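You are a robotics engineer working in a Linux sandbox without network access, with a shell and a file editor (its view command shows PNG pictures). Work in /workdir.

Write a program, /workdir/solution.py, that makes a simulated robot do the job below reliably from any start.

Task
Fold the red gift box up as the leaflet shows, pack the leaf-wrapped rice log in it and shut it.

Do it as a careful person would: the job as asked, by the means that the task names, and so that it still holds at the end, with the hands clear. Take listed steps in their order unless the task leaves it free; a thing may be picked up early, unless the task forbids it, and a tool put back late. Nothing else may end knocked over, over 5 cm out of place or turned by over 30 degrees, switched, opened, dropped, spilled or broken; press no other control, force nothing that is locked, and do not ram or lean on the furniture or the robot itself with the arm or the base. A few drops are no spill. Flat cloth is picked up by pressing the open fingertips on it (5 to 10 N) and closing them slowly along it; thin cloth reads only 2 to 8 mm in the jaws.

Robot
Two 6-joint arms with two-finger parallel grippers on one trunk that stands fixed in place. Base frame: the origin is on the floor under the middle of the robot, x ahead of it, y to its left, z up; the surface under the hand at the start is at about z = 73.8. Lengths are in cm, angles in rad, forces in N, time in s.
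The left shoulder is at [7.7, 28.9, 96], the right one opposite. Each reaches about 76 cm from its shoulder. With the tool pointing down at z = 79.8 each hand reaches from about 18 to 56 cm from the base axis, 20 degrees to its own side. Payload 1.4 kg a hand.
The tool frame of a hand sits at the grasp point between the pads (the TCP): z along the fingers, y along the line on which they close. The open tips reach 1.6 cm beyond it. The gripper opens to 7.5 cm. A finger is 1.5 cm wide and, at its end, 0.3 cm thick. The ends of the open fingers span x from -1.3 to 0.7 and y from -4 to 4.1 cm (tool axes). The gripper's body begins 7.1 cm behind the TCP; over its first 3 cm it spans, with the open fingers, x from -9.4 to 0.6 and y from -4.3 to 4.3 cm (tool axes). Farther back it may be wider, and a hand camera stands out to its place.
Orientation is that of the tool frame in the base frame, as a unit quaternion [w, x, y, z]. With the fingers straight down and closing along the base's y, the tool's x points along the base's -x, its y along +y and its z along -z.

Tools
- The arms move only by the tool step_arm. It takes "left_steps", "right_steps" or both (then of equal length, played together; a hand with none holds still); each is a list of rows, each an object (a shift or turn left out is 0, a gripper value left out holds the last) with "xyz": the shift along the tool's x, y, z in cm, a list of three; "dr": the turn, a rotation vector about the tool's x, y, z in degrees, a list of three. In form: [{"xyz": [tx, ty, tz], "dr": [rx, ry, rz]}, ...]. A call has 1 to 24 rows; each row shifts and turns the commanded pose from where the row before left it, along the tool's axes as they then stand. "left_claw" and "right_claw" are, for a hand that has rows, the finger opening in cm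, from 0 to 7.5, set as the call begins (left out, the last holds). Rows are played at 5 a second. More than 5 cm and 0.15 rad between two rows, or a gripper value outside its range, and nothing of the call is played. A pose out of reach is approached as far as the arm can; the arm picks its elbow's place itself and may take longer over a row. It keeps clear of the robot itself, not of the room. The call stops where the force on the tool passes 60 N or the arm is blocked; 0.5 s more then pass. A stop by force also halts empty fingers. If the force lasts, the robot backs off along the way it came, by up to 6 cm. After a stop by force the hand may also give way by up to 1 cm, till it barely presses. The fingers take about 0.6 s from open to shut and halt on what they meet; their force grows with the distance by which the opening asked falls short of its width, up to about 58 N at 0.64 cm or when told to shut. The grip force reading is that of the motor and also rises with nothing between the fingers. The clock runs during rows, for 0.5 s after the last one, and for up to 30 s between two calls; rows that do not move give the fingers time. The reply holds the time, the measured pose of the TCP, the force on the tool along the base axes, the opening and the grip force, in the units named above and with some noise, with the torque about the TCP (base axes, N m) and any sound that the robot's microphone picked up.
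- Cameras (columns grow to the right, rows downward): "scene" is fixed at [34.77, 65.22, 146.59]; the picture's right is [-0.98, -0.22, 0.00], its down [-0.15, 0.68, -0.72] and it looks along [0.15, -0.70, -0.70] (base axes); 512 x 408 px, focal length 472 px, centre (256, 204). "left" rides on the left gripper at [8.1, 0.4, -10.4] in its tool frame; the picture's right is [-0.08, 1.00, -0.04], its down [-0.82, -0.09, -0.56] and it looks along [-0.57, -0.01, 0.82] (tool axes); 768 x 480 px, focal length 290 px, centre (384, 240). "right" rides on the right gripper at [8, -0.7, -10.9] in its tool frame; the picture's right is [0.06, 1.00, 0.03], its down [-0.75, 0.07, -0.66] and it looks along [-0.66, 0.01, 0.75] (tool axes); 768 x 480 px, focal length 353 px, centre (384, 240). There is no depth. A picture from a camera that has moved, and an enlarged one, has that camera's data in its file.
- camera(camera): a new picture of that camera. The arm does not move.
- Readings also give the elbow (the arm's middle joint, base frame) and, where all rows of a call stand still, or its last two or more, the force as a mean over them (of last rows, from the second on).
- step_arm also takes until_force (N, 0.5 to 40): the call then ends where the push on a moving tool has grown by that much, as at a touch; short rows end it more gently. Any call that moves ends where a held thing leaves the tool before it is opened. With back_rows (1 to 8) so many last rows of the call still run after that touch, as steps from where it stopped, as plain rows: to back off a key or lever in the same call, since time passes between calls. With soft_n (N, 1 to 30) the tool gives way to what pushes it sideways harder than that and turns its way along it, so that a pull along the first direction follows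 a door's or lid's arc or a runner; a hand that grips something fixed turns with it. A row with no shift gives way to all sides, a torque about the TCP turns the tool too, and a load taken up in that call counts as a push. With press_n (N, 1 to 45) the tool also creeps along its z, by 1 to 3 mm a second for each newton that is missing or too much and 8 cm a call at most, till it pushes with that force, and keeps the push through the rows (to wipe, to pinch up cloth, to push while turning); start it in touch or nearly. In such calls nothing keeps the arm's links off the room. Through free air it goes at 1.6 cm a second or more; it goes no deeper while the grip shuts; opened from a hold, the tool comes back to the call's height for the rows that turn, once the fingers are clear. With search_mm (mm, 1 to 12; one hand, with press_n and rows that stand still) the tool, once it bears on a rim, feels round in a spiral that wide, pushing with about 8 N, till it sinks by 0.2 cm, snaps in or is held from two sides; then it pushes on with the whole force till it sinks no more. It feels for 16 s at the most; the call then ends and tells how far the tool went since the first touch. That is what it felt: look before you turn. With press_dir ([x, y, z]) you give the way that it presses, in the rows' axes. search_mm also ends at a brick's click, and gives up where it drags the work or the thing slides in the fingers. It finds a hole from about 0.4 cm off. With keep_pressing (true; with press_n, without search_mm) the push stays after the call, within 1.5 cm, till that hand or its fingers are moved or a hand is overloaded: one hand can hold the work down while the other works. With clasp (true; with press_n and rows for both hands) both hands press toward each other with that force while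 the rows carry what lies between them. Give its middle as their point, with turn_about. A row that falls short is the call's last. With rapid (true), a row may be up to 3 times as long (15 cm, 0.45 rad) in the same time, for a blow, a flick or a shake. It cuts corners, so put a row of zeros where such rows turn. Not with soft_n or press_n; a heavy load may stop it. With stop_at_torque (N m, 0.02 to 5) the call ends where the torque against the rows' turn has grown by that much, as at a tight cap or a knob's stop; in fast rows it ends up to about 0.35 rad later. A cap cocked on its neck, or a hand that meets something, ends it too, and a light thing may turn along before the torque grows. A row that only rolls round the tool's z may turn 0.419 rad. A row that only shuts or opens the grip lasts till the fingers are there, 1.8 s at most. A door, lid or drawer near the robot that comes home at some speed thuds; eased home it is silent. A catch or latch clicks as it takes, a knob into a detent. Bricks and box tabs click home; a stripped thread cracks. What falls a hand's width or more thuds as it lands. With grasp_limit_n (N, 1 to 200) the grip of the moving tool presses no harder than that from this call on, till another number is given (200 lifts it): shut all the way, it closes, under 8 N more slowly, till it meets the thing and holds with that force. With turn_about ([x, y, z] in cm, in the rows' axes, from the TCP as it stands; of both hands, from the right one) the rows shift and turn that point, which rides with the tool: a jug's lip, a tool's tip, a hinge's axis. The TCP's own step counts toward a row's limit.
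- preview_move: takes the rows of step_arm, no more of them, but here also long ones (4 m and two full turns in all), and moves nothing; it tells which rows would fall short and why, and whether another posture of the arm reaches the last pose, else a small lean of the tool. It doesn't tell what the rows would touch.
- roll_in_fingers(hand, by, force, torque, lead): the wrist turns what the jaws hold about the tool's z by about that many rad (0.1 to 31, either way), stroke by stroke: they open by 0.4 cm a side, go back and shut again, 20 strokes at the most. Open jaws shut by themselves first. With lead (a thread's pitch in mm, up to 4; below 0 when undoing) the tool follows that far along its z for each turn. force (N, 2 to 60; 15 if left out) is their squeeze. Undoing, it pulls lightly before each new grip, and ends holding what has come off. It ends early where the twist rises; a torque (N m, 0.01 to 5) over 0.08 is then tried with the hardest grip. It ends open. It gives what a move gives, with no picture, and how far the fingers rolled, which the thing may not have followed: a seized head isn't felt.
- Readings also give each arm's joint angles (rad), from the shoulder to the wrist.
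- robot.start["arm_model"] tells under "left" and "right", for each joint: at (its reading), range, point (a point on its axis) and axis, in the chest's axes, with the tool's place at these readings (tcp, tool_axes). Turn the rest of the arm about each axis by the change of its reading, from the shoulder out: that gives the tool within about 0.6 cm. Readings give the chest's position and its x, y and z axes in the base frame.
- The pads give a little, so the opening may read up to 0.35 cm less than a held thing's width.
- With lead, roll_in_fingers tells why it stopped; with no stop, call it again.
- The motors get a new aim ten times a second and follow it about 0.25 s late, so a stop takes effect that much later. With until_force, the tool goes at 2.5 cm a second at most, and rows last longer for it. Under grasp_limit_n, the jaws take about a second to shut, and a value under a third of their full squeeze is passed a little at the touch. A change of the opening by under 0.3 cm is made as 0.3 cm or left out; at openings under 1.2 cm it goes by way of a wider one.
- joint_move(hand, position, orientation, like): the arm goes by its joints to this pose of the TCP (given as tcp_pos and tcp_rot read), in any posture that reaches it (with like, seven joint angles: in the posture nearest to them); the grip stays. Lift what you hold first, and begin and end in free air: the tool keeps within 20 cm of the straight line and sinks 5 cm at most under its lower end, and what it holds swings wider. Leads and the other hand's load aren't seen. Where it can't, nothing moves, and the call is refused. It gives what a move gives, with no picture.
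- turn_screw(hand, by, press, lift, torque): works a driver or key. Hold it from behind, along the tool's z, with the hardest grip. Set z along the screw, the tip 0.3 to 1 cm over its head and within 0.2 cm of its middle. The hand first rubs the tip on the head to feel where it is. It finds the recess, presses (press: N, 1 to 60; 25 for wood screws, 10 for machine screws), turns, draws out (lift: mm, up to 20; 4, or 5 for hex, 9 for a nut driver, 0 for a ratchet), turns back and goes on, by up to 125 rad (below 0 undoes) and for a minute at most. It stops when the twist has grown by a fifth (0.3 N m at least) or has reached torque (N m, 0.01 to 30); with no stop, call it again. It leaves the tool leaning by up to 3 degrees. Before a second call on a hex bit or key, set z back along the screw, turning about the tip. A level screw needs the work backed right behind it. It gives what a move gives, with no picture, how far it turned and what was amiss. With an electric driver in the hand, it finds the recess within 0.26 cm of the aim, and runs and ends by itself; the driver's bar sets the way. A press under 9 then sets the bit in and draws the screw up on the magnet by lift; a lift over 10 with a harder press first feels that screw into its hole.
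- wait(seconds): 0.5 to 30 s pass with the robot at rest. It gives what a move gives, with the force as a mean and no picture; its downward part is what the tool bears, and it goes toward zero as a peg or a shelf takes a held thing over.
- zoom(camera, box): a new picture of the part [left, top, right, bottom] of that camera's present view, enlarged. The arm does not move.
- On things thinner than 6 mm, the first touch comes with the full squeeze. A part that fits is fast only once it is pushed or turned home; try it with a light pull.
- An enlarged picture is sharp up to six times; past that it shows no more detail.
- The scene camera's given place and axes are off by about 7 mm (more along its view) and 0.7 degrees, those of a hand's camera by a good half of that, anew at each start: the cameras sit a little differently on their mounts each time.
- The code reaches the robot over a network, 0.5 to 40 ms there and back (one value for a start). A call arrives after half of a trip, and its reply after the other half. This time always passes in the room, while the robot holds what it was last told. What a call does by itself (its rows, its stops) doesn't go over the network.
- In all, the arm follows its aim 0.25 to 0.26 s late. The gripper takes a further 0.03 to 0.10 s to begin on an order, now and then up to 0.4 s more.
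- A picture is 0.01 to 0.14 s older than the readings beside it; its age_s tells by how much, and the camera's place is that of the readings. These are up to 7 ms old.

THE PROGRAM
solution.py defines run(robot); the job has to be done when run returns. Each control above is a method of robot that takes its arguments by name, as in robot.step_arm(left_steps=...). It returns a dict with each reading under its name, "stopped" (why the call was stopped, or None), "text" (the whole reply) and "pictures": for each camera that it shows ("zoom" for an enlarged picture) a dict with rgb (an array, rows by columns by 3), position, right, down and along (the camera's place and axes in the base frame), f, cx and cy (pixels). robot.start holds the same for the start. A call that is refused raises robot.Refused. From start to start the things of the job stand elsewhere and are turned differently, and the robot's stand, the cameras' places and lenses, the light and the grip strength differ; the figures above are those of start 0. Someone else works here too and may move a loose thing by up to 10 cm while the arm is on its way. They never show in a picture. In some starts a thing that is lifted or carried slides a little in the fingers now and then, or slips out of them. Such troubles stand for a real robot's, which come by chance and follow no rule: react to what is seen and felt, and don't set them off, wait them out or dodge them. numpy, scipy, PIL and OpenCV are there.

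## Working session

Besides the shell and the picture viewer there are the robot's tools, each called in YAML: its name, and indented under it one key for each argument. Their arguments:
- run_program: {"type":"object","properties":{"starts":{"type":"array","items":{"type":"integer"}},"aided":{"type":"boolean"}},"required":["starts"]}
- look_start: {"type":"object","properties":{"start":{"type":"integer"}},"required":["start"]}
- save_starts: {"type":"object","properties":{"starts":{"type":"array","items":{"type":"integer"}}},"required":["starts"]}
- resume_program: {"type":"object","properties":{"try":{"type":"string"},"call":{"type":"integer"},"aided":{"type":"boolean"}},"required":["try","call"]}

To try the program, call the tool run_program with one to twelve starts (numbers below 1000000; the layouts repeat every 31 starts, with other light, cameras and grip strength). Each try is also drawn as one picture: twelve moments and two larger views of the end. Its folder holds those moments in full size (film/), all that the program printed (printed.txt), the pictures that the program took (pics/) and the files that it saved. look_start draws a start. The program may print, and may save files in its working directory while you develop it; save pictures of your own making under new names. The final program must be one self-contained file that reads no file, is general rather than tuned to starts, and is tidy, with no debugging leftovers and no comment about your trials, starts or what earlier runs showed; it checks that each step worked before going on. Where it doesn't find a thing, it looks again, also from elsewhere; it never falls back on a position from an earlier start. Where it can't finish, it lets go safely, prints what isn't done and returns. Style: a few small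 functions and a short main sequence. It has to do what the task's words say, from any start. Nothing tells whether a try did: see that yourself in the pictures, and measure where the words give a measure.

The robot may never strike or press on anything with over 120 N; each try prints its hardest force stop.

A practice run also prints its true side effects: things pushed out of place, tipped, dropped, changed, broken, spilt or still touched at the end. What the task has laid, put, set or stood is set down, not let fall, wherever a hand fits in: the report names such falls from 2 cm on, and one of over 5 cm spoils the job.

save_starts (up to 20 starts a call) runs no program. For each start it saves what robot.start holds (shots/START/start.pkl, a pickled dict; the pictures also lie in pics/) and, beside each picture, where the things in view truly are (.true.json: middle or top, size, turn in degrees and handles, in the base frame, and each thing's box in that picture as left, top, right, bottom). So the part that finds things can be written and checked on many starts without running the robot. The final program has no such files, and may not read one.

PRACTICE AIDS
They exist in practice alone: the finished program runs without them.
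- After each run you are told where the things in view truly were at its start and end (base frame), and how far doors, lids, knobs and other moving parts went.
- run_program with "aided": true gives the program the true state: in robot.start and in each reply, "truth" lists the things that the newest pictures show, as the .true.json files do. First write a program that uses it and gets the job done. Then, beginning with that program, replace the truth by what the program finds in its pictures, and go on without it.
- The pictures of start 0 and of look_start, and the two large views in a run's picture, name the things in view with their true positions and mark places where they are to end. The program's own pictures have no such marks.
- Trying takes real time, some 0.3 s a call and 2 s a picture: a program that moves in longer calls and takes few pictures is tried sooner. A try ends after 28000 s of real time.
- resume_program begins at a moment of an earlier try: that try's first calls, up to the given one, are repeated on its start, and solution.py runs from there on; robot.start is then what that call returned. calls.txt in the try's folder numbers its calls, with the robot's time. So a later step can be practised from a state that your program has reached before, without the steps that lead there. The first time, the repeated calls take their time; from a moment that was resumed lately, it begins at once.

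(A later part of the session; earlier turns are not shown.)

```bash
cd /workdir && cat dev/c_box.py dev/d_things.py dev/dbg.py
```

```text
# ------------------------------------------------------- the box as it folds

def mirrored(half):
    return half + [(u, -v) for u, v in half[::-1]]


def lay_out_panels():
    """Each panel's parent, a point of its crease, the way it extends from there, and its corners."""
    panels = {
        "base": (None, (0, 0), (1, 0), mirrored([(-5.09, 9.075), (5.09, 9.075)])),
        "front": ("base", (-5.09, 0), (-1, 0), mirrored(OUTLINE[1:4] + [(-5.09, 8.85)])),
        "back": ("base", (5.09, 0), (1, 0), mirrored([(5.09, 8.85), (10.8, 8.85)])),
        "lid": ("back", (10.8, 0), (1, 0), mirrored([(10.8, 8.27), (20.76, 8.27)])),
        "tuck": ("lid", (20.76, 0), (1, 0), mirrored(OUTLINE[29:35]))}
    ear = [(5.33, 8.85), (5.33, 13.3), (5.7, 13.52), (9.05, 13.52), (10.5, 11.05), (10.66, 8.85)]
    for side, sign in (("left", 1), ("right", -1)):
        for name, parent, crease, corners in (
                ("front ear", "front", 8.85, [(-u, v) for u, v in ear[::-1]]),
                ("back ear", "back", 8.85, ear),
                ("outer", "base", 9.075, [(-5.2, 9.075), (-5.2, 14.78), (5.2, 14.78), (5.2, 9.075)]),
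                ("top", side + " outer", 14.78, [(-4.9, 14.78), (-4.9, 15.27), (4.9, 15.27), (4.9, 14.78)]),
                ("inner", side + " top", 15.27, [(-4.88, 15.27), (-4.6, 20.8), (4.6, 20.8), (4.88, 15.27)]),
                ("wing", "lid", 8.27, [(11.03, 8.27), (11.14, 9.05)] + OUTLINE[21:28])):
            panels[f"{side} {name}"] = parent, (0, sign * crease), (0, sign), [(u, sign * v) for u, v in corners[::sign]]
    return {name: (parent, vec(*point, 0), vec(*way, 0), np.c_[corners, np.zeros(len(corners))])
            for name, (parent, point, way, corners) in panels.items()}


PANELS = lay_out_panels()
NAMES = list(PANELS)


def lay_out_edges():
    """Points along all cuts and creases: place, outward direction, panel, and the crease it lies on (or -1)."""
    rows = []
    for index, (name, (_, _, _, corners)) in enumerate(PANELS.items()):
        for a, b in zip(corners, np.roll(corners, -1, 0)):
            creases = [i for i, (other, (parent, point, way, _)) in enumerate(PANELS.items())
                       if parent and name in (other, parent) and abs((a - point) @ way) + abs((b - point) @ way) < 0.02]
            count = int(np.linalg.norm(b - a) / 0.6)
            if index not in creases:
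                rows += [(a + (b - a) * (i + 0.5) / count, np.cross(UP, unit(b - a)), index, max(creases, default=-1))
                         for i in range(count)]
    return [np.array(column) for column in zip(*rows)]


def long_sides(corners):
    """Six lines that bound a panel, as columns that give a negative product with (u, v, 1) inside it."""
    outward = np.cross(UP, np.roll(corners, -1, 0) - corners)
    lines = outward - (outward * corners).sum(1)[:, None] * UP
    return lines[np.resize(np.argsort(-np.linalg.norm(outward, axis=1))[:(np.linalg.norm(outward, axis=1) > 1.3).sum()], 6)].T


EDGE_POINTS, EDGE_OUTWARD, EDGE_PANEL, EDGE_CREASE = lay_out_edges()
PANEL_SIDES = np.array([long_sides(corners) for _, _, _, corners in PANELS.values()])


class Box:
    """Where the box stands (x, y, heading of its lid side in rad) and how far each crease is bent (degrees)."""

    def __init__(self, place, angles=None):
        self.place, self.angles = np.array(place, float), dict(angles or dict.fromkeys(PANELS, 0.0))

    @property
    def heading(self):
        return np.degrees(self.place[2])

    def at(self, u, v, z=0.0):
        return laid(self.place, (u, v, z))

    def hand(self, camera, lean=0.0, toward=0.0, slant=0.0):
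        return attitude(camera + self.heading, lean, toward + self.heading, slant)

    def slope(self, name):
        """A flap's bend, with that of the narrow strip it hangs from."""
        return self.angles[name] + (self.angles[PANELS[name][0]] if name.endswith("inner") else 0)

    def changed(self, shift=0.0, bends=()):
        box = Box(self.place + shift, self.angles)
        for name, bend in bends:
            box.angles[name] += bend
        return box

    def frames(self):
        """Axes and origin that carry each panel from the flat blank to where it is now."""
        axes, origins = [rot(UP * self.place[2])], [self.at(0, 0, CARD / 2)]
        for name in NAMES[1:]:
            parent, point, way, _ = PANELS[name]
            R, origin = axes[NAMES.index(parent)], origins[NAMES.index(parent)]
            axes.append(R @ rot(vec(way[1], -way[0], 0) * np.radians(self.angles[name])))
            origins.append(origin + (R - axes[-1]) @ point)
        return np.array(axes), np.array(origins)

    def edges(self):
        axes, origins = self.frames
        return np.einsum("nij,nj->ni", axes[EDGE_PANEL], EDGE_POINTS) + origins[EDGE_PANEL]

    def hidden(self, points, eye):
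        """Which of the points lie behind a panel."""
        axes, origins = self.frames
        a, b = (points - origins[:, None]) @ axes, (eye - origins[:, None]) @ axes
        hit = a + (b - a) * (a[..., 2:] / (a[..., 2:] - b[..., 2:] + 1e-9))
        return ((a[..., 2] * np.sign(b[..., 2]) < -0.05) & ((hit + UP) @ PANEL_SIDES < 0).all(2)).any(0)

    def outline(self, view):
        """The edges that a camera sees: their indices, pixels, and outward normals in the picture."""
        axes, points = self.frames[0][EDGE_PANEL], self.edges()
        outward, face = np.einsum("nij,nj->ni", axes, EDGE_OUTWARD), axes[:, :, 2]
        pixels = view.project(points)
        along, out, thick = (view.project(points + step) - pixels
                             for step in (0.6 * np.cross(face, outward), 0.1 * outward, 0.4 * CARD * face))
        normals = unit(along)[:, ::-1] * [-1, 1]
        normals *= np.sign((normals * out).sum(1))[:, None]
        pixels += normals * (abs((normals * thick).sum(1)) * (EDGE_CREASE < 0))[:, None]
        bent = np.array([abs(self.angles[name]) > 25 for name in NAMES] + [True])[EDGE_CREASE]
        inside = ((pixels > 4) & (pixels < np.array(view.rgb.shape[1::-1]) - 4)).all(1)
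        seen = np.flatnonzero(bent & inside & (np.linalg.norm(along, axis=1) > 1.5))
        seen = seen[~self.hidden(points[seen], view.p)]
        return seen, pixels[seen], normals[seen]

    def silhouette(self, view):
        mask = np.zeros(view.rgb.shape[:2], np.uint8)
        for (_, _, _, corners), R, origin in zip(PANELS.values(), *self.frames):
            cv2.fillConvexPoly(mask, np.int32(16 * view.project(corners @ R.T + origin)), 1, shift=4)
        return mask


def contrast(view, pixels, normals, span):
    """How strongly red card ends at each offset across the given edges."""
    steps = np.arange(-span - 2.5, span + 2.6, 0.5)
    colours = view.colours(pixels[:, None] + normals[:, None] * steps[:, None])
    tone = np.log(colours + 25)
    change = np.linalg.norm(tone[:, 3:-7] - tone[:, 7:-3], axis=2) + 1.5 * (redness(colours[:, 3:-7]) - redness(colours[:, 7:-3]))
    return steps[5:-5], np.nan_to_num(change) * (redness(colours[:, :-10]) > 0.24) * (redness(colours[:, 10:]) > 0.04)


def card_map(view, box):
    """For each pixel near the box, its area (cm2): positive where it looks like card, negative elsewhere."""
    red, scale = redness(view.smooth), view.f / np.linalg.norm(view.p - box.at(0, 0))
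    coloured = np.ptp(view.smooth, axis=-1) / (view.smooth.max(-1) + 10) > 0.17
    near = coloured & (cv2.distanceTransform(1 - box.silhouette(view), cv2.DIST_L2, 3) < 9 * scale)
    table, card = np.percentile(np.r_[red[near], 0.1, 0.4], [25, 90])
    evidence = np.clip((red - 0.5 * table - 0.5 * card) * 5 / (card - table + 1e-3), -1, 1)
    return np.float32(np.where(coloured, evidence, -0.2) / scale ** 2)


def match(box, views):
    """How well the pictures bear out the box's edges and its silhouette."""
    total = 0.0
    for view in views:
        _, pixels, normals = box.outline(view)
        clear = redness(view.colours(pixels[:, None])[:, 0]) > 0.04
        total += (np.clip(contrast(view, pixels, normals, 1.5)[1].max(1) / 0.15, 0, 1) - 0.1 - 0.35 * clear).sum()
        total += AREA * np.vdot(view.card, box.silhouette(view).astype(np.float32))
    return total

AREA=1.0
def find_box(box, views, names):
    """The box as the pictures show it, sought round an expected one whose named creases may be at any angle."""
    def best(boxes):
        return max(boxes, key=lambda other: match(other, views))

    def bend(box, name, span, step):
        low, high = (-50 if name == "lid" else -12), (100 if name in ("front", "back", "lid") or "outer" in name else 118)
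        turns = [turn for turn in sorted(np.arange(-span, span + 1, step), key=abs) if not turn or low < box.angles[name] + turn < high]
        return best(box.changed(0, [(name, turn)]) for turn in turns)

    def slide(box, step, count):
        for way in np.diag([step, step, 0.06 * step]):
            box = best(box.changed(way * i) for i in range(-count, count + 1))
        return box

    for view in views:
        view.card = card_map(view, box)
    for step, count, ranges in ((2, 6, ()), (0.7, 4, (10, 6, 3)), (0.25, 2, (4, 2.5))):
        box = slide(box, step, count)
        for name in NAMES:
            if name in names or name in ("front", "back", "lid", "tuck"):
                box = bend(box, name, 120 if name in names else 24, 8 if step > 1 else 4)
        box = fit_box(box, views, [name for name in NAMES[1:] if "top" not in name], ranges)
    return box


def fit_box(box, views, names, ranges):
    """The box moved, and the named creases bent, onto the edges in the pictures."""
    spread = np.r_[2, 2, 0.1, [10] * len(names), ([0.04] * 3 + [0.002] * 3) * len(views)]
    x, poses = np.zeros(len(spread)), [(view.p, view.R) for view in views]

    def state(x):
        slips = x[3 + len(names):].reshape(-1, 6)
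        return box.changed(x[:3], zip(names, x[3:])), [(p + s[:3], rot(s[3:]) @ R) for (p, R), s in zip(poses, slips)]

    for span in ranges:
        found, now = [], state(x)[0]
        for view in views:
            seen, pixels, normals = now.outline(view)
            steps, change = contrast(view, pixels, normals, span)
            keep = change.max(1) > 0.07
            offsets = steps[(np.sqrt(np.maximum(change, 0)) * (1 - 0.3 * abs(steps) / span)).argmax(1)]
            found.append((seen[keep], (view.project(now.edges()[seen]) + normals * offsets[:, None])[keep], normals[keep]))

        def misses(x):
            moved, eyes = state(x)
            points = moved.edges()
            gaps = np.concatenate([((view.project(points[seen], eye) - pixels) * normals).sum(1)
                                   for view, eye, (seen, pixels, normals) in zip(views, eyes, found)])
            return np.r_[np.sign(gaps) * np.sqrt(np.log1p((gaps / max(0.8, span / 5)) ** 2)), x / spread]

        x = least_squares(misses, x, x_scale=spread, max_nfev=8).x
        for view, eye in zip(views, state(x)[1]):
            view.p, view.R = eye
    return state(x)[0]

# ------------------------------------------------------ the log and the table

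LOG_RADIUS, LOG_CORE = 2.25, 4.0


def yellowness(colours):
    return (colours[..., 1] - colours[..., 2]) / (colours[..., 1] + colours[..., 2] + 20)


def find_log(view):
    """The log's place (x, y, heading of its axis in rad) and the share of it that shows, or None."""
    colours, cells = table_map(view, LOG_RADIUS)
    red, yellow = redness(colours), yellowness(colours)
    near = (abs(cells[..., 0] - 52) < 33) & (abs(cells[..., 1]) < 42)
    coloured = near & (red + yellow > 0.14)
    if coloured.sum() < 200:
        return None
    green = near & (red < min(np.percentile(red[coloured], 35) - 0.06, 0.07)) & (yellow > 0.13)
    green = cv2.morphologyEx(green.astype(np.uint8), cv2.MORPH_CLOSE, np.ones((5, 5), np.uint8))
    count, labels = cv2.connectedComponents(cv2.morphologyEx(green, cv2.MORPH_OPEN, np.ones((3, 3), np.uint8)))
    blobs = [labels == i for i in range(1, count) if 40 < (labels == i).sum() < 700]
    if not blobs:
        return None
    blob = max(blobs, key=lambda b: np.nansum(yellow[b] - 2 * red[b]))
    middle = cells[blob].mean(0)
    around = np.linalg.norm(cells - middle, axis=-1) < 12
    rays, evidence = unit(cells[around] - view.p), np.where(blob, 1.0, -1.0 * coloured)[around]

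    def cover(place):
        core = laid(place, [(u, 0, LOG_RADIUS) for u in np.linspace(-LOG_CORE, LOG_CORE, 9)]) - view.p
        gap = np.sqrt(abs((core ** 2).sum(1) - (rays @ core.T) ** 2).min(1))
        return np.clip(LOG_RADIUS + 0.5 - gap, 0, 1)

    first = max((vec(*middle[:2], turn) for turn in np.arange(0, np.pi, 0.15)), key=lambda p: cover(p) @ evidence)
    place = minimize(lambda p: -cover(p) @ evidence, first, method="Nelder-Mead",
                     options={"initial_simplex": first + np.eye(4, 3) * [1, 1, 0.15], "xatol": 0.01}).x
    return place, cover(place) @ (evidence > 0) / cover(place).sum()


def bare_table(view, box):
    """Which cells of the table's map show bare table top."""
    colours = table_map(view, cell=1.0)[0]
    points, outward = outline_samples()
    rim = view.colours(view.project(laid(box.place, [points + 1.5 * outward])))[0]
    hue, rim = (np.stack([redness(c), yellowness(c)], -1) for c in (colours, rim))
    return (abs(hue - np.median(rim[rim.sum(1) > 0.12], axis=0)) < [0.04, 0.075]).all(-1)


def find_room(views, box, log):
    """The table's near edge (x as a polynomial of y), where to fold the box (x, y), and where the log can wait meanwhile."""
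    cells = table_map(views[0], cell=1.0)[1]
    free = sum(cv2.morphologyEx(bare_table(view, box).astype(np.uint8), cv2.MORPH_OPEN, np.ones((3, 3))) * weight
               for view, weight in zip(views, [3] + [1] * len(views))) >= 3
    free = free.astype(np.uint8)
    for points in (box.edges(), laid(log, mirrored([(-8, 4), (8, 4)]) @ np.eye(2, 3))):
        cv2.fillConvexPoly(free, cv2.convexHull(np.round((points - cells[0, 0])[:, 1::-1]).astype(np.int32)), 1)
    free = cv2.morphologyEx(free, cv2.MORPH_CLOSE, np.ones((3, 3)))
    y = np.arange(-25, 30)

    def step_at(line):
        rows = np.round(line[0] + line[1] * y - cells[0, 0, 0]).astype(int) + np.arange(-5, 5)[:, None]
        return (free[rows, y - int(cells[0, 0, 1])].mean(1) * np.sign(np.arange(-5, 5) + 0.5)).sum()

    edge, slope = max(itertools.product(range(14, 42), np.arange(-0.4, 0.41, 0.04)), key=step_at)
    centre = vec(np.clip(edge + 18, 39, 45), 3)
    clearance = cv2.distanceTransform(free, cv2.DIST_L2, 5)
    spots = [vec(*centre + (far * heading(way))[:2], np.radians(way + 90)) for far in (29, 31) for way in range(-60, -34, 5)]
    return (slope, edge), centre, max(spots, key=lambda s: min(clearance[tuple((s[:2] - cells[0, 0, :2]).astype(int))], 9)
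                                      - 0.1 * np.linalg.norm(s[:2] - centre - [19, -22]))

import pickle, os, time, copy
np.set_printoptions(precision=2, suppress=True, linewidth=220)
SHORT={'front wall':'F','back wall':'B','lid':'lid','tuck flap':'tuck','left front ear':'eFL','right front ear':'eFR','left back ear':'eBL','right back ear':'eBR','left outer wall':'oL','left wall top':'tL','left inner wall':'iL','right outer wall':'oR','right wall top':'tR','right inner wall':'iR','left lid wing':'wL','right lid wing':'wR'}
class Spy:
    def __init__(s,robot,n=0):
        s.r=robot; s.start=robot.start; s.Refused=robot.Refused; s.T={}; s.n=n; s.take(robot.start)
    def take(s,r):
        s.fresh={t['name'] for t in r.get('truth') or []}
        for t in r.get('truth') or []: s.T[t['name']]=t
    def __getattr__(s,k):
        def f(**a):
            r=getattr(s.r,k)(**a); s.n+=1; s.take(r)
            if k in('step_arm','wait','joint_move'):
                extra=[l for l in r['text'].split('\n') if not l.startswith(('time:','left_','right_','chest','left joints allow','right joints allow','stops so far'))]
                if extra or r['stopped']: print('   !! call',s.n,r['stopped'],extra)
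            return r
        return f
    def changed(s,k):
        a=round(s.T['red gift box '+k]['now']); d=s.__dict__.setdefault('last',{})
        if d.get(k)==a: return False
        d[k]=a; return True
    def state(s):
        b=s.T.get('red gift box')
        if not b: return ''
        return 'box %s %d t%d '%(b['centre'],(b['yaw']+90+180)%360-180,b['tilt'])+' '.join('%s=%d%s'%(v,round(s.T['red gift box '+k]['now']),'' if 'red gift box '+k in s.fresh else '?') for k,v in SHORT.items() if 'red gift box '+k in s.T and abs(s.T['red gift box '+k]['now'])>=1.5 and s.changed(k))
def say(rig,tag,arm=None):
    s=rig.robot
    print('#%d %s'%(s.n,tag),*(['tip',arm.tip()[0],'aim',arm.tip(arm.aim)[0],'F',arm.force.round(0)] if arm else []),s.state())
import sys, types
_m=sys.modules['_sol']=types.ModuleType('_sol')
for _n,_c in list(globals().items()):
    if isinstance(_c,type) and _c.__module__==__name__: _c.__module__='_sol'; setattr(_m,_n,_c)
def save(rig,tag,**kw):
    r=rig.robot; rig.robot=None
    pickle.dump((rig,r.n,r.T,kw),open('%s.pkl'%tag,'wb')); rig.robot=r
    print('SAVED',tag,'call',r.n)
def restore(robot,path):
    rig,n,T,kw=pickle.load(open('/workdir/runs/'+path+'.pkl','rb'))
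    if robot is not None:
        rig.robot=Spy(robot,n); T.update(rig.robot.T); rig.robot.T=T
    return rig,kw
def peek(rig,p,r=8):
    return rig.overview(np.array(p)+np.array(list(itertools.product((-r,r),(-r,r),(0,r*0.7)))))
def draw(box,views,name=None,size=420):
    tiles=[]
    for v in views:
        seen,px,n=box.outline(v); allp=v.project(box.edges())
        lo=np.clip(allp.min(0)-10,0,None).astype(int); hi=np.minimum(allp.max(0)+10,v.rgb.shape[1::-1]).astype(int)
        s=size/max(hi-lo); im=cv2.resize(v.rgb[lo[1]:hi[1],lo[0]:hi[0]],None,fx=s,fy=s,interpolation=cv2.INTER_CUBIC)
        c=contrast(v,px,n,1.5)[1].max(1)
        for p,k in zip(px,c): cv2.circle(im,tuple(int(a) for a in((p-lo+0.5)*s)),1,(0,255,0) if k>0.07 else (0,0,255),-1)
        tiles.append(np.pad(im,((0,max(0,size+1-im.shape[0])),(0,0),(0,0))))
    im=np.hstack(tiles)
    if name: cv2.imwrite(name+'.png',im[...,::-1])
    return im
def pl(box): return '%s %.1f '%(box.place[:2],box.heading)+' '.join('%s=%.1f'%(k,a) for k,a in box.angles.items() if abs(a)>0.05)
def guarded(f):
    def run(robot):
        try: f(robot)
        except Trouble as e:
            import traceback; print('TROUBLE',e,[(x.name,x.lineno) for x in traceback.extract_tb(e.__traceback__)][1:])
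    return run
def shot(rig,box,tag,arm=None,c=(5,0),r=16):
    peek(rig,box.at(*c),r); say(rig,tag,arm)
TRUE={n:'red gift box '+(n.replace('wing','lid wing').replace('top','wall top')+(' wall' if n.split()[-1] in('front','back','outer','inner') else ' flap' if n=='tuck' else '')) for n in NAMES[1:]}
def true_box(rig):
    s=rig.robot; b=s.T['red gift box']
    return Box(vec(*b['centre'][:2],np.radians(b['yaw']+90)),{n:(s.T[TRUE[n]]['now'] if n!='base' and TRUE[n] in s.T else 0.0) for n in NAMES})
def survey(rig,bends=(),place=None):
    """pictures + truth; keeps a sample for offline work"""
    old=rig.box; box=expect(rig,bends,place)
    s=rig.robot; stand_by(rig); V=[]; fresh=set()
    for f in (lambda:rig.look(rig.left),lambda:rig.look(rig.right),lambda:rig.overview(np.r_[box.edges(),Box(box.place).edges(),[box.at(5,0,21)]])):
        V.append(f()); fresh|=s.fresh
    true=true_box(rig)
    if not hasattr(rig,'off'): rig.off=box.place-true.place; rig.off[2]=(rig.off[2]+np.pi)%(2*np.pi)-np.pi; print('off',rig.off)
    true.place+=rig.off; true.place[2]=(true.place[2]+np.pi)%(2*np.pi)-np.pi
    pickle.dump(([(v.rgb,v.f,v.centre,v.p,v.R) for v in V],box.place,box.angles,true.place,true.angles,[n for n in NAMES[1:] if TRUE[n] in fresh],list(bends)),open('sv%d.pkl'%s.n,'wb'))
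    rig.box=new=fit_box(true,V,[],(8,5,3)); rig.off=rig.off+0.5*(new.place-true.place)
    say(rig,'survey %s %.1f'%(new.place[:2],new.heading))
    rig.things['box']=np.c_[new.edges(),np.zeros(len(EDGE_POINTS))]
    return new
def own(rig,arm,tag,cam=None):
    rig.look(cam or arm); say(rig,tag,arm)
def stages(robot,first=None,last=None):
    if first: rig=restore(robot,first)[0]; rig.__dict__.setdefault('edge',(-0.2,36)); names=[f.__name__ for f in STEPS]; todo=STEPS[names.index(first.split('/')[1])+1:]
    else: rig=Rig(Spy(robot)); todo=STEPS
    for step in todo:
        step(rig); save(rig,step.__name__)
        if step.__name__==last: break
    return rig
_print=print
def print(*a,**k):
    if 'fake' in sys.argv[0] or sys.argv[0].startswith('/tmp/t'): return _print(*a,**k)
    with open('log.txt','a') as f: _print(*a,file=f,**k)
def closeup(rig,arm,point,half=30):
    v=rig.look(arm); c=v.project(point); return rig.robot.zoom(camera=arm.name,box=[int(c[0]-1.6*half),int(c[1]-half),int(c[0]+1.6*half),int(c[1]+half)])
def midway(robot,state,n,first,last=None,holder=None):
    rig=restore(robot,state)[0]
    if 'fake' not in sys.argv[0]:
        rig.note(robot.start) if 'left_tcp_pos' in robot.start else rig.note(rig.robot.wait(seconds=0.5))
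        rig.robot.n+=n-pickle.load(open('/workdir/runs/'+state+'.pkl','rb'))[1]
        for arm in rig.arms: rig.anchor(arm)
    survey(rig); names=[f.__name__ for f in STEPS]
    for step in STEPS[names.index(first):]:
        step(rig); save(rig,step.__name__)
        if step.__name__==last: break
```

```bash
cd /workdir && cat dev/e_moves.py
```

```text
# ------------------------------------------------------------ moving things

BALANCE, DRAG_RADIUS = 5.4, 13.5


def posture(arm, p, R, margin=0.06):
    """Motor angles for a fingertip pose, tried from several rolls of the wrist, or None."""
    for roll in (0, 1.4, -1.4):
        q = arm.reach(p, R, vec(0.5 * arm.side, 0.6, 1.7, 0.6, 1.57, roll), margin)
        if q is not None:
            return q
    return None


def clearance(rig, arm, postures):
    """For each posture, the least gap to the other arm, the things, the table and the robot's stand."""
    other = rig.arms[arm is rig.left]
    fixed = np.concatenate([other.bulk(other.q)] + list(rig.things.values()))
    gaps = []
    for balls in map(arm.bulk, postures):
        x, y, z, r = balls.T
        room = np.min([z, np.maximum(x - 17, z - 12), np.maximum(y + 29, z - 7)], axis=0)
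        gaps.append((np.minimum(room, (cdist(balls[:, :3], fixed[:, :3]) - fixed[:, 3]).min(1)) - r).min())
    return np.array(gaps)


def home(arm):
    return vec(26, 27 * arm.side, 21), attitude(128 * arm.side, 26, -52 * arm.side)


def travel(rig, arm, goal, claw=None, rest=0):
    """Swing an arm to a posture by the shortest of a few ways that keeps clear of everything."""
    stops = [np.clip(q - [turn, lift, 0, -lift, 0, 0], *(arm.limits + [0.05, -0.05]).T)
             for q in (arm.aim, goal) for turn, lift in ((0, 0.25), (0, 0.55), (-0.35 * arm.side, 0.2))]
    stops.insert(3, posture(arm, *home(arm)))
    ways = [np.array([arm.aim, *via, goal]) for count in range(4) for via in itertools.combinations(stops, count)]
    enough, best = min(1.5, *clearance(rig, arm, ways[0])) - 0.3, (-np.inf, None)
    for way in sorted(ways, key=lambda way: np.linalg.norm(np.diff(way, axis=0), axis=1).sum()):
        gap = clearance(rig, arm, np.linspace(way[:-1], way[1:], 12).reshape(-1, 6)).min()
        best = max(best, (gap, way), key=lambda found: found[0])
        if gap > enough:
            break
    track = [q for start, end in zip(best[1], best[1][1:]) for q in arm.swing(start, end)]
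    if not rig.play({arm: track + [goal] * rest}, {arm: claw}):
        raise Trouble(f"the {arm.name} arm was stopped on its way")


def fly(rig, arm, pose, claw=None, rest=0):
    goal = posture(arm, *pose, 0.0)
    if goal is None:
        raise Trouble(f"the {arm.name} hand cannot reach {np.round(pose[0], 1)}")
    travel(rig, arm, goal, claw, rest)


def stand_by(rig, *arms):
    """Hands up and aside, their cameras on the work."""
    for arm in arms or rig.arms:
        if arm is not rig.holder and np.linalg.norm(arm.tip()[0] - home(arm)[0]) > 2:
            fly(rig, arm, home(arm), rest=2)


def pictures(rig, box):
    stand_by(rig)
    return [rig.look(rig.left), rig.look(rig.right), rig.overview(box.edges())]


def lowest(p, R, opening):
    """Height of the hand's lowest corner."""
    corners = [(x, side * y, -back) for side in (1, -1) for x, y, back in (
        (0.6, opening / 2 + 0.2, 0), (-0.5, opening / 2 + 0.2, 0), (-10, 5, 7), (10.5, 2.5, 9.5), (-8, 3, 20))]
    return (p + np.array(corners) @ R.T)[:, 2].min()


def log_grip(log, pitch, tilt, flip, shift):
    axis = np.degrees(log[2])
    R = rot(heading(axis) * np.radians(tilt)) @ attitude(axis + flip, pitch, axis)
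    p = laid(log, (shift, 0, LOG_RADIUS)) + 1.3 * R[:, 2]
    return p - R[:, 2] * max(0.5 - lowest(p, R, 6.0), 0) / -R[2, 2], R


def plan_carry(arm, log, goals, tilts, shift=0.0):
    """The most upright grip that reaches both the log and one of the goals."""
    ways = itertools.product((0, 10, 20, 30, 40, 45), (1, -1), range(-30, 31, 10), (0, 180))
    for pitch, sign, tilt, flip in sorted(ways, key=lambda way: way[0] + 1.6 * abs(way[2])):
        grips = []
        for options in ([(log, tilt)], [(goal + [0, 0, turn], end) for goal in goals for turn in (0, np.pi)
                                        for end in tilts if abs(end - tilt) <= 20]):
            for place, roll in options:
                p, R = log_grip(place, sign * pitch, roll, flip, -sign * shift)
                if p[2] < 2.3 and all(posture(arm, p + lift * UP, R) is not None for lift in (0, 8)):
                    grips.append((p, R))
                    break
            else:
                break
        if len(grips) == 2:
            return grips
    return None


def spot_log(rig):
    """The log's place, from wherever it shows best."""
    for attempt in range(2):
        views = [rig.overview()] + [rig.look(arm) for arm in rig.arms if attempt]
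        place, shown = max(filter(None, map(find_log, views)), key=lambda found: found[1], default=(None, 0))
        if shown > (0.4 if attempt else 0.8):
            return place
        stand_by(rig)
    raise Trouble("the log is not in sight")


def pick_log(rig, plans):
    """Take hold of the log softly, by the first of its plans that works. Returns the arm and its pose at the goal."""
    log = spot_log(rig)
    for _ in range(6):
        arm, grips = next((plan for plan in plans(log) if plan[1]), (None, None))
        if not grips:
            raise Trouble("the log is out of reach")
        p, R = grips[0]
        fly(rig, arm, (p + 8 * UP, R), 7.5, rest=2)
        seen = find_log(rig.look(arm))
        before, log = log, seen[0] if seen and seen[1] > 0.7 else spot_log(rig)
        if np.linalg.norm(log[:2] - before[:2]) < 1.0 and abs(np.sin(log[2] - before[2])) < 0.12:
            p = p + np.r_[log[:2] - before[:2], 0]
            fly(rig, arm, (p + 8 * UP, R))
            rig.move(arm, [(p, R)], 1.5, rest=1)
            rig.grip(arm, 0, grasp_limit_n=4.5)
            if 3.5 < arm.opening < 5.4:
                return arm, grips[1]
            let_go(rig, arm, 7.5)
            log = spot_log(rig)
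    raise Trouble("the log could not be gripped")


def let_go(rig, arm, opening):
    rig.grip(arm, opening, grasp_limit_n=200)
    rig.move(arm, [(arm.tip(arm.aim)[0] + 8 * UP, None)], 1.5)
    stand_by(rig, arm)


def put_log_aside(rig):
    """Move the log to its waiting place; from far off, draw it nearer first."""
    def plans(log):
        goals, tilts = [rig.log_spot + [0, 0, turn] for turn in (0, 0.25, -0.25)], (0, 10, -10, 20, -20)
        yield rig.right, plan_carry(rig.right, log, goals, tilts)
        for shift in (2, 4):
            yield rig.right, plan_carry(rig.right, log, [log - [8, 4, 0]], tilts, shift)
            yield rig.left, plan_carry(rig.left, log, [vec(50, -3, log[2])], tilts, shift)

    for _ in range(5):
        if np.linalg.norm(spot_log(rig)[:2] - rig.log_spot[:2]) < 2.5:
            return
        arm, (p, R) = pick_log(rig, plans)
        rig.move(arm, [(arm.tip(arm.aim)[0] + 1.8 * UP, None), (p + 1.8 * UP, R), (p, R)], 1.2, rest=1)
        let_go(rig, arm, 6.5)
    raise Trouble("the log could not be put aside")


def shove_points():
    """Points on straight and open stretches of the blank's edge, and the way in at each (complex, from its balance)."""
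    polygon = np.float32(mirrored(OUTLINE))

    def depth(z):
        return cv2.pointPolygonTest(polygon, (z.real, z.imag), True)

    points, outward = (samples[::3] @ [1, 1j, 0] for samples in outline_samples())
    good = [depth(p + 1.6 * n) < -1.5 and min(depth(p + 1.1j * n), depth(p - 1.1j * n)) > -0.1 for p, n in zip(points, outward)]
    return points[good, None] - BALANCE, -outward[good, None]


def plan_shove(rig, place, goal):
    """The arm and its fingertips' way for the push that, with one more to follow, brings the blank nearest to a goal."""
    contact, inward = shove_points()
    spin = (contact.conj() * inward).imag / DRAG_RADIUS ** 2 + 1e-9
    turns = np.exp(1j * spin * np.r_[0:4:0.5, 4:20] / (1 + (spin * DRAG_RADIUS) ** 2))
    shifts = inward * (turns - 1) / (1j * spin)
    shoulders, log = np.array([complex(*arm.points[0, :2]) for arm in rig.arms]), rig.things["log"] @ [1, 1j, 0, 0]
    (middle, facing), (aim, aim_facing) = ((complex(*laid(p, (BALANCE, 0, 0))[:2]), np.exp(1j * p[2])) for p in (place, goal))

    def pushes(middle, facing):
        middle, facing = middle + facing * shifts, facing * turns
        finger = middle + facing * contact
        nearer = abs(finger[..., :1] - shoulders).argmin(-1)[..., None]
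        safe = (abs(finger - shoulders[nearer]) < 57) & (finger.real > np.maximum(np.polyval(rig.edge, finger.imag) + 3.5, 28))
        miss = np.hypot(abs(middle - aim), 16 * np.angle(facing / aim_facing))
        return middle, facing, finger, nearer, np.where(np.logical_and.accumulate(safe & (abs(finger - log[1]) > 12), -1), miss, np.inf)

    middles, facings, fingers, nearer, miss = pushes(middle, facing)
    rim = middles[..., None] + facings[..., None] * contact.ravel()
    room = np.min([abs(rim[..., None] - log).min(-1) - 4, rim.imag + 26, rig.centre[0] + 24 - rim.real], 0).min(-1)
    cramped = np.maximum.accumulate(np.maximum(min(room[0, 0], 0) - room, 0), -1)
    then = pushes(middles[..., None, None], facings[..., None, None])[-1].min((-2, -1))
    i, j = np.unravel_index((then + 0.3 * miss + 5 * cramped).argmin(), miss.shape)
    rig.pred=middles[i,j]-BALANCE*facings[i,j],np.degrees(np.angle(facings[i,j])),contact[i,0]+BALANCE,inward[i,0]
    way = np.r_[fingers[i, 0] - 1.3 * facing * inward[i], fingers[i, :j + 1]] - 0.35 * inward[i] * np.r_[facing, facings[i, :j + 1]]
    return rig.arms[nearer[i, 0]], np.c_[way.real, way.imag, np.zeros(len(way))]


def shove(rig, arm, way):
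    """Draw the shut fingertips over the table along a way."""
    out, along = (way - arm.points[0]) * [1, 1, 0], unit(np.gradient(way, axis=0))
    bearing = np.degrees(np.arctan2(out[:, 1], out[:, 0]))
    turned = 100 * np.sign(np.cross(out[0], along[0])[2])
    axes = [attitude(b + turned, np.clip(3 * (far - 48), 0, 30), b) for b, far in zip(bearing, np.linalg.norm(out, axis=1))]
    stand_by(rig, rig.arms[arm is rig.left])
    fly(rig, arm, (way[0] + 4 * UP, axes[0]), claw=0)
    rig.move(arm, [(way[0], axes[0])] + [arm.pressing(p, R, 2 * d - 5 * UP) for p, R, d in zip(way, axes, along * (way != way[0]))], 1.2)
    print('   lag',way[-1]-arm.tip()[0],(way[-1]-arm.tip()[0])@along[-1],arm.force)
    rig.move(arm, [(arm.tip()[0] - 0.5 * along[-1] + lift * UP, None) for lift in (0, 4)], 1.5)


def bring_blank(rig, box, goal):
    for _ in range(20):
        if np.linalg.norm(box.place[:2] - goal[:2]) < 1.8 and np.cos(box.place[2] - goal[2]) > np.cos(0.07):
            return box
        shove(rig, *plan_shove(rig, box.place, goal))
        stand_by(rig)
        views = [rig.look(rig.left), rig.look(rig.right), rig.overview()]
        box = fit_box(Box(search_blank(*views)[0]), views, [], (12, 6, 3)); say(rig,'shoved '+pl(box)+str(np.round(rig.pred,1)))
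    raise Trouble("the flat box could not be slid into reach")
```

```bash
cd /workdir && cat dev/f_fold.py dev/g_lid.py
```

```text
# ------------------------------------------------------------------ folding

def hold_down(rig, arm, p, R, opening=0):
    fly(rig, arm, (p + 9 * UP, R), opening)
    rig.move(arm, [(p + UP, R), (p, R), arm.pressing(p, R, -11 * UP)], 1.5)


def by_finger(point, R, opening, way):
    """The hand's pose that puts at `point` the fingertip which lies toward `way`."""
    return point - R[:, 1] * np.sign(R[:, 1] @ way) * opening / 2, R


def pry(rig, arm, box, name, along, camera, bend, hold=0, most=58):
    """Bend a flap up from a panel that lies flat: one fingertip presses behind the crease,
    the other squeezes the flap, and the hand tips over."""
    _, crease, way, corners = PANELS[name]
    outward, angle = np.degrees(np.arctan2(way[1], way[0])), box.slope(name)
    out, crease = heading(box.heading + outward), box.at(*crease + along * np.cross(UP, way))
    span = ((corners - PANELS[name][1]) @ way).max() * np.cos(np.radians(angle))
    opening, press = 7.5 if angle > 60 else min(span + 1.8, 7.5), 22 if angle < 4 else 10

    def axes(lean):
        return box.hand(camera, lean, outward, 6)

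    def tipped(lean, press, share=0.0):
        return arm.pressing(*by_finger(pivot, axes(lean), arm.opening, -out), -press * UP, pivot + share * arm.opening * out)

    def tell(): print('|%.2f %.2f t%.1f'%(arm.opening,((arm.tip()[0]-crease)@out-arm.opening/2*abs(arm.tip()[1][:,1]@out)),np.degrees(np.arcsin(arm.tip()[1][:,2]@out))),'F%.0f g%.0f'%(arm.force[2],rig.reply[arm.name+'_grip_force']),end=' ')
    p = crease + (0 if angle > 60 else span + 0.5 - opening / 2) * out + CARD * UP
    fly(rig, arm, (p + 7.5 * UP, axes(4)), opening)
    landing = arm.pressing(p, axes(-1.5), -press * UP, p - opening / 4 * out) if angle < 4 else arm.pressing(p, axes(-1.5), -5 * UP)
    rig.move(arm, [(p + 0.5 * UP, axes(-1.5)), landing], 1.0)
    rig.grip(arm, 0, grasp_limit_n=7 if angle < 4 else 4)
    pivot = (arm.tip()[0] - out * arm.opening / 2) * [1, 1, 0] + CARD * UP
    print('   pry',name,round(angle),round(bend),end=' '); tell()
    if arm.opening < 1:
        rig.grip(arm, 0, grasp_limit_n=15)
        way = [tipped(lean, 1.5) for lean in np.linspace(-5, min(bend - 90, 61), 10)]
        back = way[::-1]
    else:
        top = np.clip(bend - angle - 6, 15, most)
        way = [tipped(-1.5, press, share) for share in np.linspace(0.25, 0, 14) if angle < 4]
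        way += [tipped(lean, np.interp(lean, [10, 40], [press, 10])) for lean in np.r_[-1.5:6:0.35 if angle < 4 else 2, 8:top:3.5, top]]
        back = [tipped(lean, 3) for lean in np.r_[top:top / 2:-6]]
    rig.move(arm, way, rest=5 * hold); tell()
    rig.move(arm, back); tell()
    rig.grip(arm, min(arm.opening + 2, 7.5), grasp_limit_n=200)
    rig.move(arm, [(arm.tip()[0] + 7.5 * UP, None)]); print()


def lay_wall_over(rig, box, bend):
    """Hold the base with the left hand and press the front wall down toward it with the right."""
    arm, R = rig.right, box.hand(90, 48, 0, 14)

    def on_wall(angle, off=0.25):
        u, z, _ = 4.0 * heading(angle) + off * heading(angle - 90)
        return box.at(-5.09 - u, 1.5, z + CARD / 2), R

    hold_down(rig, rig.left, box.at(2.8, 2.5), box.hand(90, 22, 180, 10))
    fly(rig, arm, on_wall(box.angles["front"], 2), 0)
    way = [on_wall(angle) for angle in np.linspace(box.angles["front"], bend, 8)]
    rig.move(arm, way + [arm.pressing(*way[-1], -3 * UP)], 1.0, rest=20); own(rig,arm,'over %d'%bend,rig.left)
    rig.move(arm, way[::-1] + [on_wall(85, 3)], 1.5)
    lift_off(rig, rig.left)


def lift_off(rig, arm, far=8.0):
    p, R = arm.tip()
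    rig.move(arm, [(p, R), (p + far * UP, R)], 1.5)


def on_lid(box, wall, slope, far, radius=5.71):
    """The left hand's pose `far` up a lid of some slope, when the back wall stands at an angle."""
    u, z, _ = radius * heading(wall) + far * heading(slope)
    return box.at(5.09 + u, 2.5, z + CARD / 2), box.hand(90, 90 - slope, 180, 26 if radius < 6 else 14)


def lift_lid(rig, box):
    """Pinch the tuck flap and draw it up, taut, until the jaws can slide down over the lid."""
    arm, edge = rig.left, 15.67 + 5.22 * np.cos(np.radians(box.angles["tuck"]))
    before, under = (by_finger(*on_lid(box, 0.3, 33, 0, radius), 2.6, -UP) for radius in (edge + 2, edge - 1.7))
    fly(rig, arm, (before[0] + 7 * UP, before[1]), 2.6)
    rig.move(arm, [before, under], 1.2, rest=1)
    rig.move(arm, [on_lid(box, 0, 33, 3.5, 15.67)], claw=0, grasp_limit_n=20)
    way = [on_lid(box, angle, 33 + 0.7 * angle, 3.5, 15.67 + angle / 130) for angle in range(10, 81, 10)]
    rig.move(arm, way, 1.5, rest=15); own(rig,arm,'up',rig.right)
    rig.move(arm, way[:2:-1], 1.5)
    rig.grip(arm, 4.5, grasp_limit_n=200); own(rig,arm,'off',rig.right)


def bend_back_wall(rig, box, wall, slope, bend, hold):
    """Clamp the lid, press the back wall on its crease with it and swing it in past upright."""
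    arm, along, push = rig.left, heading(box.heading), 3.0
    rig.move(arm, [on_lid(box, wall, slope, 13), on_lid(box, wall, slope, 8.2)], 1.5, rest=1)
    rig.grip(arm, 0, grasp_limit_n=25)
    p, R = on_lid(box, wall, slope, 0)
    down = (p - on_lid(box, wall, slope, 1)[0]) @ R
    far = (p - arm.tip()[0]) @ R @ down
    for angle in [*range(int(wall) + 15, 90, 15), 95, 98, 110, 122, 134, bend, bend]:
        radial, tangent = (along * u + UP * z for u, z, _ in (heading(angle), heading(angle + 90)))
        p, R = on_lid(box, angle, np.interp(angle, [wall, 98, 150], [slope, 76, 114]), far)
        press = np.interp(angle, [70, 95, 125, 145], [0, 6, 4, 1])
        rig.move(arm, [arm.pressing(p, R, push * tangent - press * radial, p + far * R @ down)], 1.0)
        if angle == 98:
            rig.move(rig.right, [(box.at(0.5, 2.5, 2), None), (box.at(-1, 2.5, 7), None)], 1.5)
            stand_by(rig, rig.right)
        hinge = arm.tip()[0] + far * arm.tip()[1] @ down - box.at(5.09, 0, CARD / 2)
        if angle > 120:
            slid = hinge @ along + np.sqrt(max(5.65 ** 2 - hinge[2] ** 2, 1))
            box, hinge = box.changed(slid * along), hinge - slid * along
        push = np.clip(push - 1.2 * hinge @ tangent, 0, 7)
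        if angle>95: shot(rig,box,'%d push %.1f far %.2f a %.0f %s'%(angle,push,far,np.degrees(np.arctan2(hinge[2],hinge@along)),box.place),None,(8,0))
    rig.grip(arm, None, 5 * hold + 1)
    rig.move(arm, [on_lid(box, *pose, far + 0.3) for pose in np.linspace((bend, 110), (88, 86), 7)], 1.2)
    rig.grip(arm, 4.5, grasp_limit_n=200)
    rig.move(arm, [on_lid(box, 88, 86, 11), on_lid(box, 88, 88, 16.5)])


def turn_box(rig, box, goal):
    """Take the box by its front wall and slide it round to a place."""
    def held(place):
        return Box(place).at(-5.2, 4, 3), Box(place).hand(90, slant=12)

    (p, R), arm = held(box.place), rig.left
    fly(rig, arm, (p + 6 * UP, R), 4)
    rig.move(arm, [(p, R)], 1.5, rest=1)
    rig.grip(arm, 0, grasp_limit_n=25)
    rig.move(arm, [held(place) for place in np.linspace(box.place, goal, 15)], 1.0, rest=2)
    rig.grip(arm, 3, grasp_limit_n=200)
    lift_off(rig, arm, 6)


def fold_ear(rig, arm, box, wall, bend, hold):
    """Sweep an ear in with the shut fingertips, low down, while the other hand holds the box."""
    side, end = arm.side, -1 if wall == "front" else 1

    def pose(angle, aside=0.0):
        out, inward, _ = 3.3 * heading(angle) + 0.5 * heading(angle - 90)
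        u, z, _ = 1.4 * heading(box.angles[wall]) + max(inward, 0) * heading(box.angles[wall] + 90)
        yaw, lean = (np.interp(angle, [30, 120, 160], part) for part in (
            ([25, 8, 2], [55, 55, 48]) if wall == "front" else ([0, 28, 50], [55, 53, 48])))
        return (box.at(end * (5.09 + u - min(inward, 0)), side * (8.85 + out + aside), z + 0.7 * aside),
                box.hand(180 + side * yaw, lean, side * (yaw - 90)))

    first = box.angles[f"{arm.name} {wall} ear"] - 25
    fly(rig, arm, pose(first, 5), 0)
    way = [pose(angle) for angle in np.linspace(first, bend, 10)]
    rig.move(arm, way + [arm.pressing(*way[-1], 1.2 * end * heading(box.heading))], 1.0, rest=5 * hold); own(rig,arm,'ear %s'%(way[-1][0]-arm.tip()[0]))
    rig.move(arm, [pose(115), pose(90), pose(80, 7)], 1.5)


def hold_ear(rig, arm, box, wall):
    """Pinch an ear and tip it down onto the base, which stands its wall upright."""
    end, upright = (-1, 0) if wall == "front" else (1, max(24, 100 - box.angles[wall]))
    last = min(93, 134 - upright)

    def pose(angle):
        u, z, _ = 2.6 * heading(angle) + 2.8 * heading(angle + 90)
        return box.at(end * (5.09 + u), 8.9 * arm.side, z), box.hand(180, slant=upright + end * (angle - 90))

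    p, R = pose(box.angles[wall])
    fly(rig, arm, (p + 6 * UP, R), 5)
    rig.move(arm, [(p, R)], 1.5, rest=1)
    rig.grip(arm, 0, grasp_limit_n=15)
    rig.move(arm, [pose(last), arm.pressing(*pose(last), -4 * UP)], 0.7); own(rig,arm,'pressed')
    (p, R), axis, crease = arm.tip(), heading(box.heading + 90 * end), box.at(5.09 * end, 8.9 * arm.side, CARD / 2)
    for turn in np.radians(np.arange(0, 12, 1.5)):
        back = rot(axis * turn)
        rig.move(arm, [arm.pressing(crease + back @ (p - crease), back @ R, -4 * UP, crease)])
        if rotvec(arm.tip()[1] @ R.T) @ axis > np.radians(3):
            break
    own(rig,arm,'eased')


def at_side(arm, box, v, z, lean=57, opening=0):
    """The hand's pose that puts its inner fingertip at a point of the plane in which its side of the box rolls up."""
    return by_finger(box.at(-0.7, arm.side * v, z), box.hand(180, lean, -90 * arm.side, 14), opening,
                     heading(box.heading - 90 * arm.side))


def crease_side(rig, arm, box):
    """Scoop a side up against the ears and iron its top strip flat on them."""
    holder = rig.arms[arm is rig.left]
    edge = 15.27 + 5.53 * np.cos(np.radians(box.slope(arm.name + " inner")))
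    fly(rig, arm, at_side(arm, box, edge + 1.2, 5), 0)
    way = [(edge + 1.2, 0.1), (edge - 1.8, 0), (edge - 2, 2.5), (18, 5), (16.3, 7.2), (14.4, 8.5), (12.4, 9.3), (10, 9)]
    rig.move(arm, [at_side(arm, box, *step) for step in way], 1.0); own(rig,arm,'up',holder)
    for step in ((9.3, 7), (8.5, 6.6), (7.6, 6.0)):
        rig.move(arm, [at_side(arm, box, *step)], 0.7); own(rig,arm,str(step),holder)
    rig.move(arm, [arm.pressing(*at_side(arm, box, 6.8, 5.5), -5 * UP)], 0.7, rest=15); own(rig,arm,'iron',holder)
    rig.move(arm, [at_side(arm, box, *step) for step in ((8, 7), (13, 8), (16, 6))], 1.0); own(rig,arm,'back',holder)


def lock_side(rig, arm, box):
    """Tip the inner wall over the ears with the jaws open, squeeze it home and stroke it down into its slot."""
    holder = rig.arms[arm is rig.left]
    for step in ((13, 9.3, 55, 5.6), (10.4, 9.4, 55, 5.6), (8.4, 9.6, 55, 5.6), (6.2, 9.2, 52, 5.6), (4.8, 8, 39, 5.6), (4.2, 5.8, 14, 5.2),
                 (4.6, 4.2, 4, 4.7), (5.5, 2.5, 2, 3.8), (6.4, 1.4, 0, 2.9), (7.4, 2, 0, 1.8)):
        rig.move(arm, [at_side(arm, box, *step)], 1.0, claw=step[3])
        if step[1]<9: own(rig,arm,str(step[:2]),holder)
    rig.move(arm, [at_side(arm, box, 8.5, 2.2, 0, 0.7)], 0.4, claw=0, grasp_limit_n=30, rest=3); own(rig,arm,'shut %.2f'%arm.opening,holder)
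    rig.move(arm, [arm.pressing(*at_side(arm, box, 8.5, 1, 0, 0.7), -12 * UP)], 0.4, claw=0, grasp_limit_n=4, rest=3); own(rig,arm,'slide %.2f g%.0f'%(arm.opening,rig.reply[arm.name+'_grip_force']),holder)
    rig.move(arm, [at_side(arm, box, 4.8, 2.5, 5, 7.5)], claw=7.5, grasp_limit_n=200); own(rig,arm,'open %.2f'%arm.opening,holder)
    lift_off(rig, arm)


def hold_side(rig, arm, box):
    """Pinch a finished side wall and press the box on the table with it."""
    p, R = box.at(-1.2, 8.83 * arm.side, 2.5), box.hand(180, slant=36)
    fly(rig, arm, (p + 6 * UP, R), 4)
    rig.move(arm, [(p, R)], 1.5, rest=1)
    rig.grip(arm, 0, grasp_limit_n=15)
    rig.move(arm, [arm.pressing(p, R, -4 * UP)])


def pack_log(rig, box):
    """Carry the log low to the box's side, over the wall and down onto the base."""
    arm, (p, R) = pick_log(rig, lambda log: [(rig.right, plan_carry(rig.right, log, [np.r_[box.at(0.6, 0)[:2], box.place[2] + np.pi / 2]], (0,)))])
    beside = p + 18 * heading(box.heading + 90 * arm.side)
    way = [(arm.tip(arm.aim)[0] + 1.8 * UP, None), (beside + 1.8 * UP, R), (beside + 7.6 * UP, R), (p + 7.6 * UP, R)]
    rig.move(arm, way, 1.5, rest=1); shot(rig,box,'over %.2f'%arm.opening,arm)
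    rig.move(arm, [(p + CARD * UP, R)], 1.2, rest=1); shot(rig,box,'down %.2f'%arm.opening,arm)
    let_go(rig, arm, arm.opening + 1.0)

# ------------------------------------------------------------------ the lid

def at_wing(arm, box, v, ahead, opening):
    """The hand's pose beside the upright lid, with its front fingertip `ahead` of the lid's plane."""
    return by_finger(box.at(5.1 - ahead, arm.side * v, 10.7), box.hand(90 * arm.side, slant=64), opening, -heading(box.heading))


def work_wing(rig, arm, box, steps):
    for step in steps:
        rig.move(arm, [at_wing(arm, box, *step)], 1.0, claw=step[2], grasp_limit_n=200)


def hold_wing(rig, arm, box):
    """Gather the lid upright by a flat wing and pinch that."""
    ahead = 3.75 + 6 * np.tan(np.radians(box.angles["lid"]))
    fly(rig, arm, at_wing(arm, box, 16, ahead, 7.5), 7.5)
    work_wing(rig, arm, box, [(7.5, ahead, 7.5), (7.5, 2, 4), (7.5, 0, 0)])


def hold_tuck(rig, arm, box):
    """Pinch the tuck flap and stand the lid upright with it."""
    def pose(lid, far):
        u, z, _ = 9.96 * heading(90 + lid) + far * heading(90 + lid + box.angles["tuck"])
        return box.at(5.1 + u, 2 * arm.side, 5.8 + z), box.hand(90 * arm.side, lid + box.angles["tuck"])

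    fly(rig, arm, pose(box.angles["lid"], 8), 4)
    rig.move(arm, [pose(box.angles["lid"], 1.5)], 1.5)
    rig.grip(arm, 0, grasp_limit_n=30)
    rig.move(arm, [pose(0, 1.5)])


def draw_back(rig, arm, opening, far):
    rig.grip(arm, opening, grasp_limit_n=200)
    p, R = arm.tip()
    rig.move(arm, [(p - far * R[:, 2], R)], 1.5)


def fold_wing(rig, arm, box, gap):
    """Sweep a wing round from behind with the jaws open and squeeze it toward the lid."""
    holder = rig.arms[arm is rig.left]
    hold_tuck(rig, holder, box)
    fly(rig, arm, at_wing(arm, box, 16, -1.5, 5.2), 5.2)
    for step in [(12, -1.5, 5.2), (11.6, 1.5, 5.2), (10.4, 3, 5.2), (8.3, 3.6, 5.2), (5.9, 3.1, 4.4), (5.9, 1.8, 2.3), (5.9, gap - 0.1, gap)]:
        work_wing(rig, arm, box, [step])
    rig.grip(arm, None, 20); own(rig,arm,'wing %.2f'%arm.opening,holder)
    work_wing(rig, arm, box, [(6, 2.8, 4), (16, 2.8, 4)])
    draw_back(rig, holder, 4, 6.5)


def on_tuck(box, lid, tuck, lean, far, off=0.0):
    """The left hand's pose with its shut fingertips on the outside of the tuck flap, for given bends of lid and flap."""
    u, z, _ = 9.96 * heading(90 + lid) + far * heading(90 + lid + tuck) + (0.2 + off) * heading(lid + tuck)
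    return box.at(5.15 + u, 2.5, 5.8 + z), box.hand(90, lean, 0, 25)


def fold_tuck(rig, box, bend):
    arm, first = rig.left, box.angles["tuck"]
    way = [on_tuck(box, 0, tuck, np.interp(tuck, [75, 120], [3, 35]), 4.5) for tuck in np.linspace(first, bend, 9)]
    fly(rig, arm, on_tuck(box, 0, first, 5, 4.5, 2.5), 0)
    rig.move(arm, way, 1.0); own(rig,arm,'tuck',rig.right)
    rig.grip(arm, None, 10)
    rig.move(arm, way[:3:-1] + [(way[4][0] + 5 * UP, None)], 1.5)


def shut_lid(rig, box, bend):
    """Straddle the tuck flap's crease: one fingertip keeps the flap bent in while the other lowers the lid."""
    arm, back = rig.left, heading(box.heading)

    def lid_point(lid, far):
        u, z, _ = far * heading(90 + lid) + 0.1 * heading(lid)
        return box.at(5.1 + u, 2.5, 5.8 + z)

    def straddle(lid, tuck, off=0.0):
        p, R = on_tuck(box, lid, tuck, max(lid + tuck / 2 - 90, 3, 14 - 0.4 * lid), 3.3, off)
        normal = np.cross(heading(box.heading + 90), lid_point(lid, 1) - lid_point(lid, 0))
        opening = np.clip(abs((lid_point(lid, 0) - p) @ normal / (R[:, 1] @ normal)), 2.7, 4.5)
        return by_finger(p, R, opening, -back), opening

    first, lead = (box.angles["lid"], box.angles["tuck"]), np.zeros(3)
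    steps = [straddle(*step) for step in (*np.linspace(first, (np.clip(first[0] + 6, 32, 50), bend - 10), 5), (54, bend), (68, bend))]
    steps += [(by_finger(lid_point(lid, 6.7), box.hand(90, lean, 0, 25), opening, back), opening)
              for lid, lean, opening in ((71, 25, 3.8), (75, 10, 4.4), (82, -5, 4.9), (90, -12, 4.9))]
    fly(rig, arm, *straddle(*first, 3))
    for (p, R), opening in steps:
        rig.move(arm, [(p + lead, R)], 0.8, claw=opening); own(rig,arm,'%s %.1f'%(p-arm.tip()[0],opening))
        lead = np.clip(lead + 0.6 * (p - arm.tip()[0]), -1.2, 1.2)
    rig.move(arm, [arm.pressing(p, R, -4 * UP)], 0.8, rest=40); shot(rig,box,'pressed',arm,(0,0))
    lift_off(rig, arm)
```

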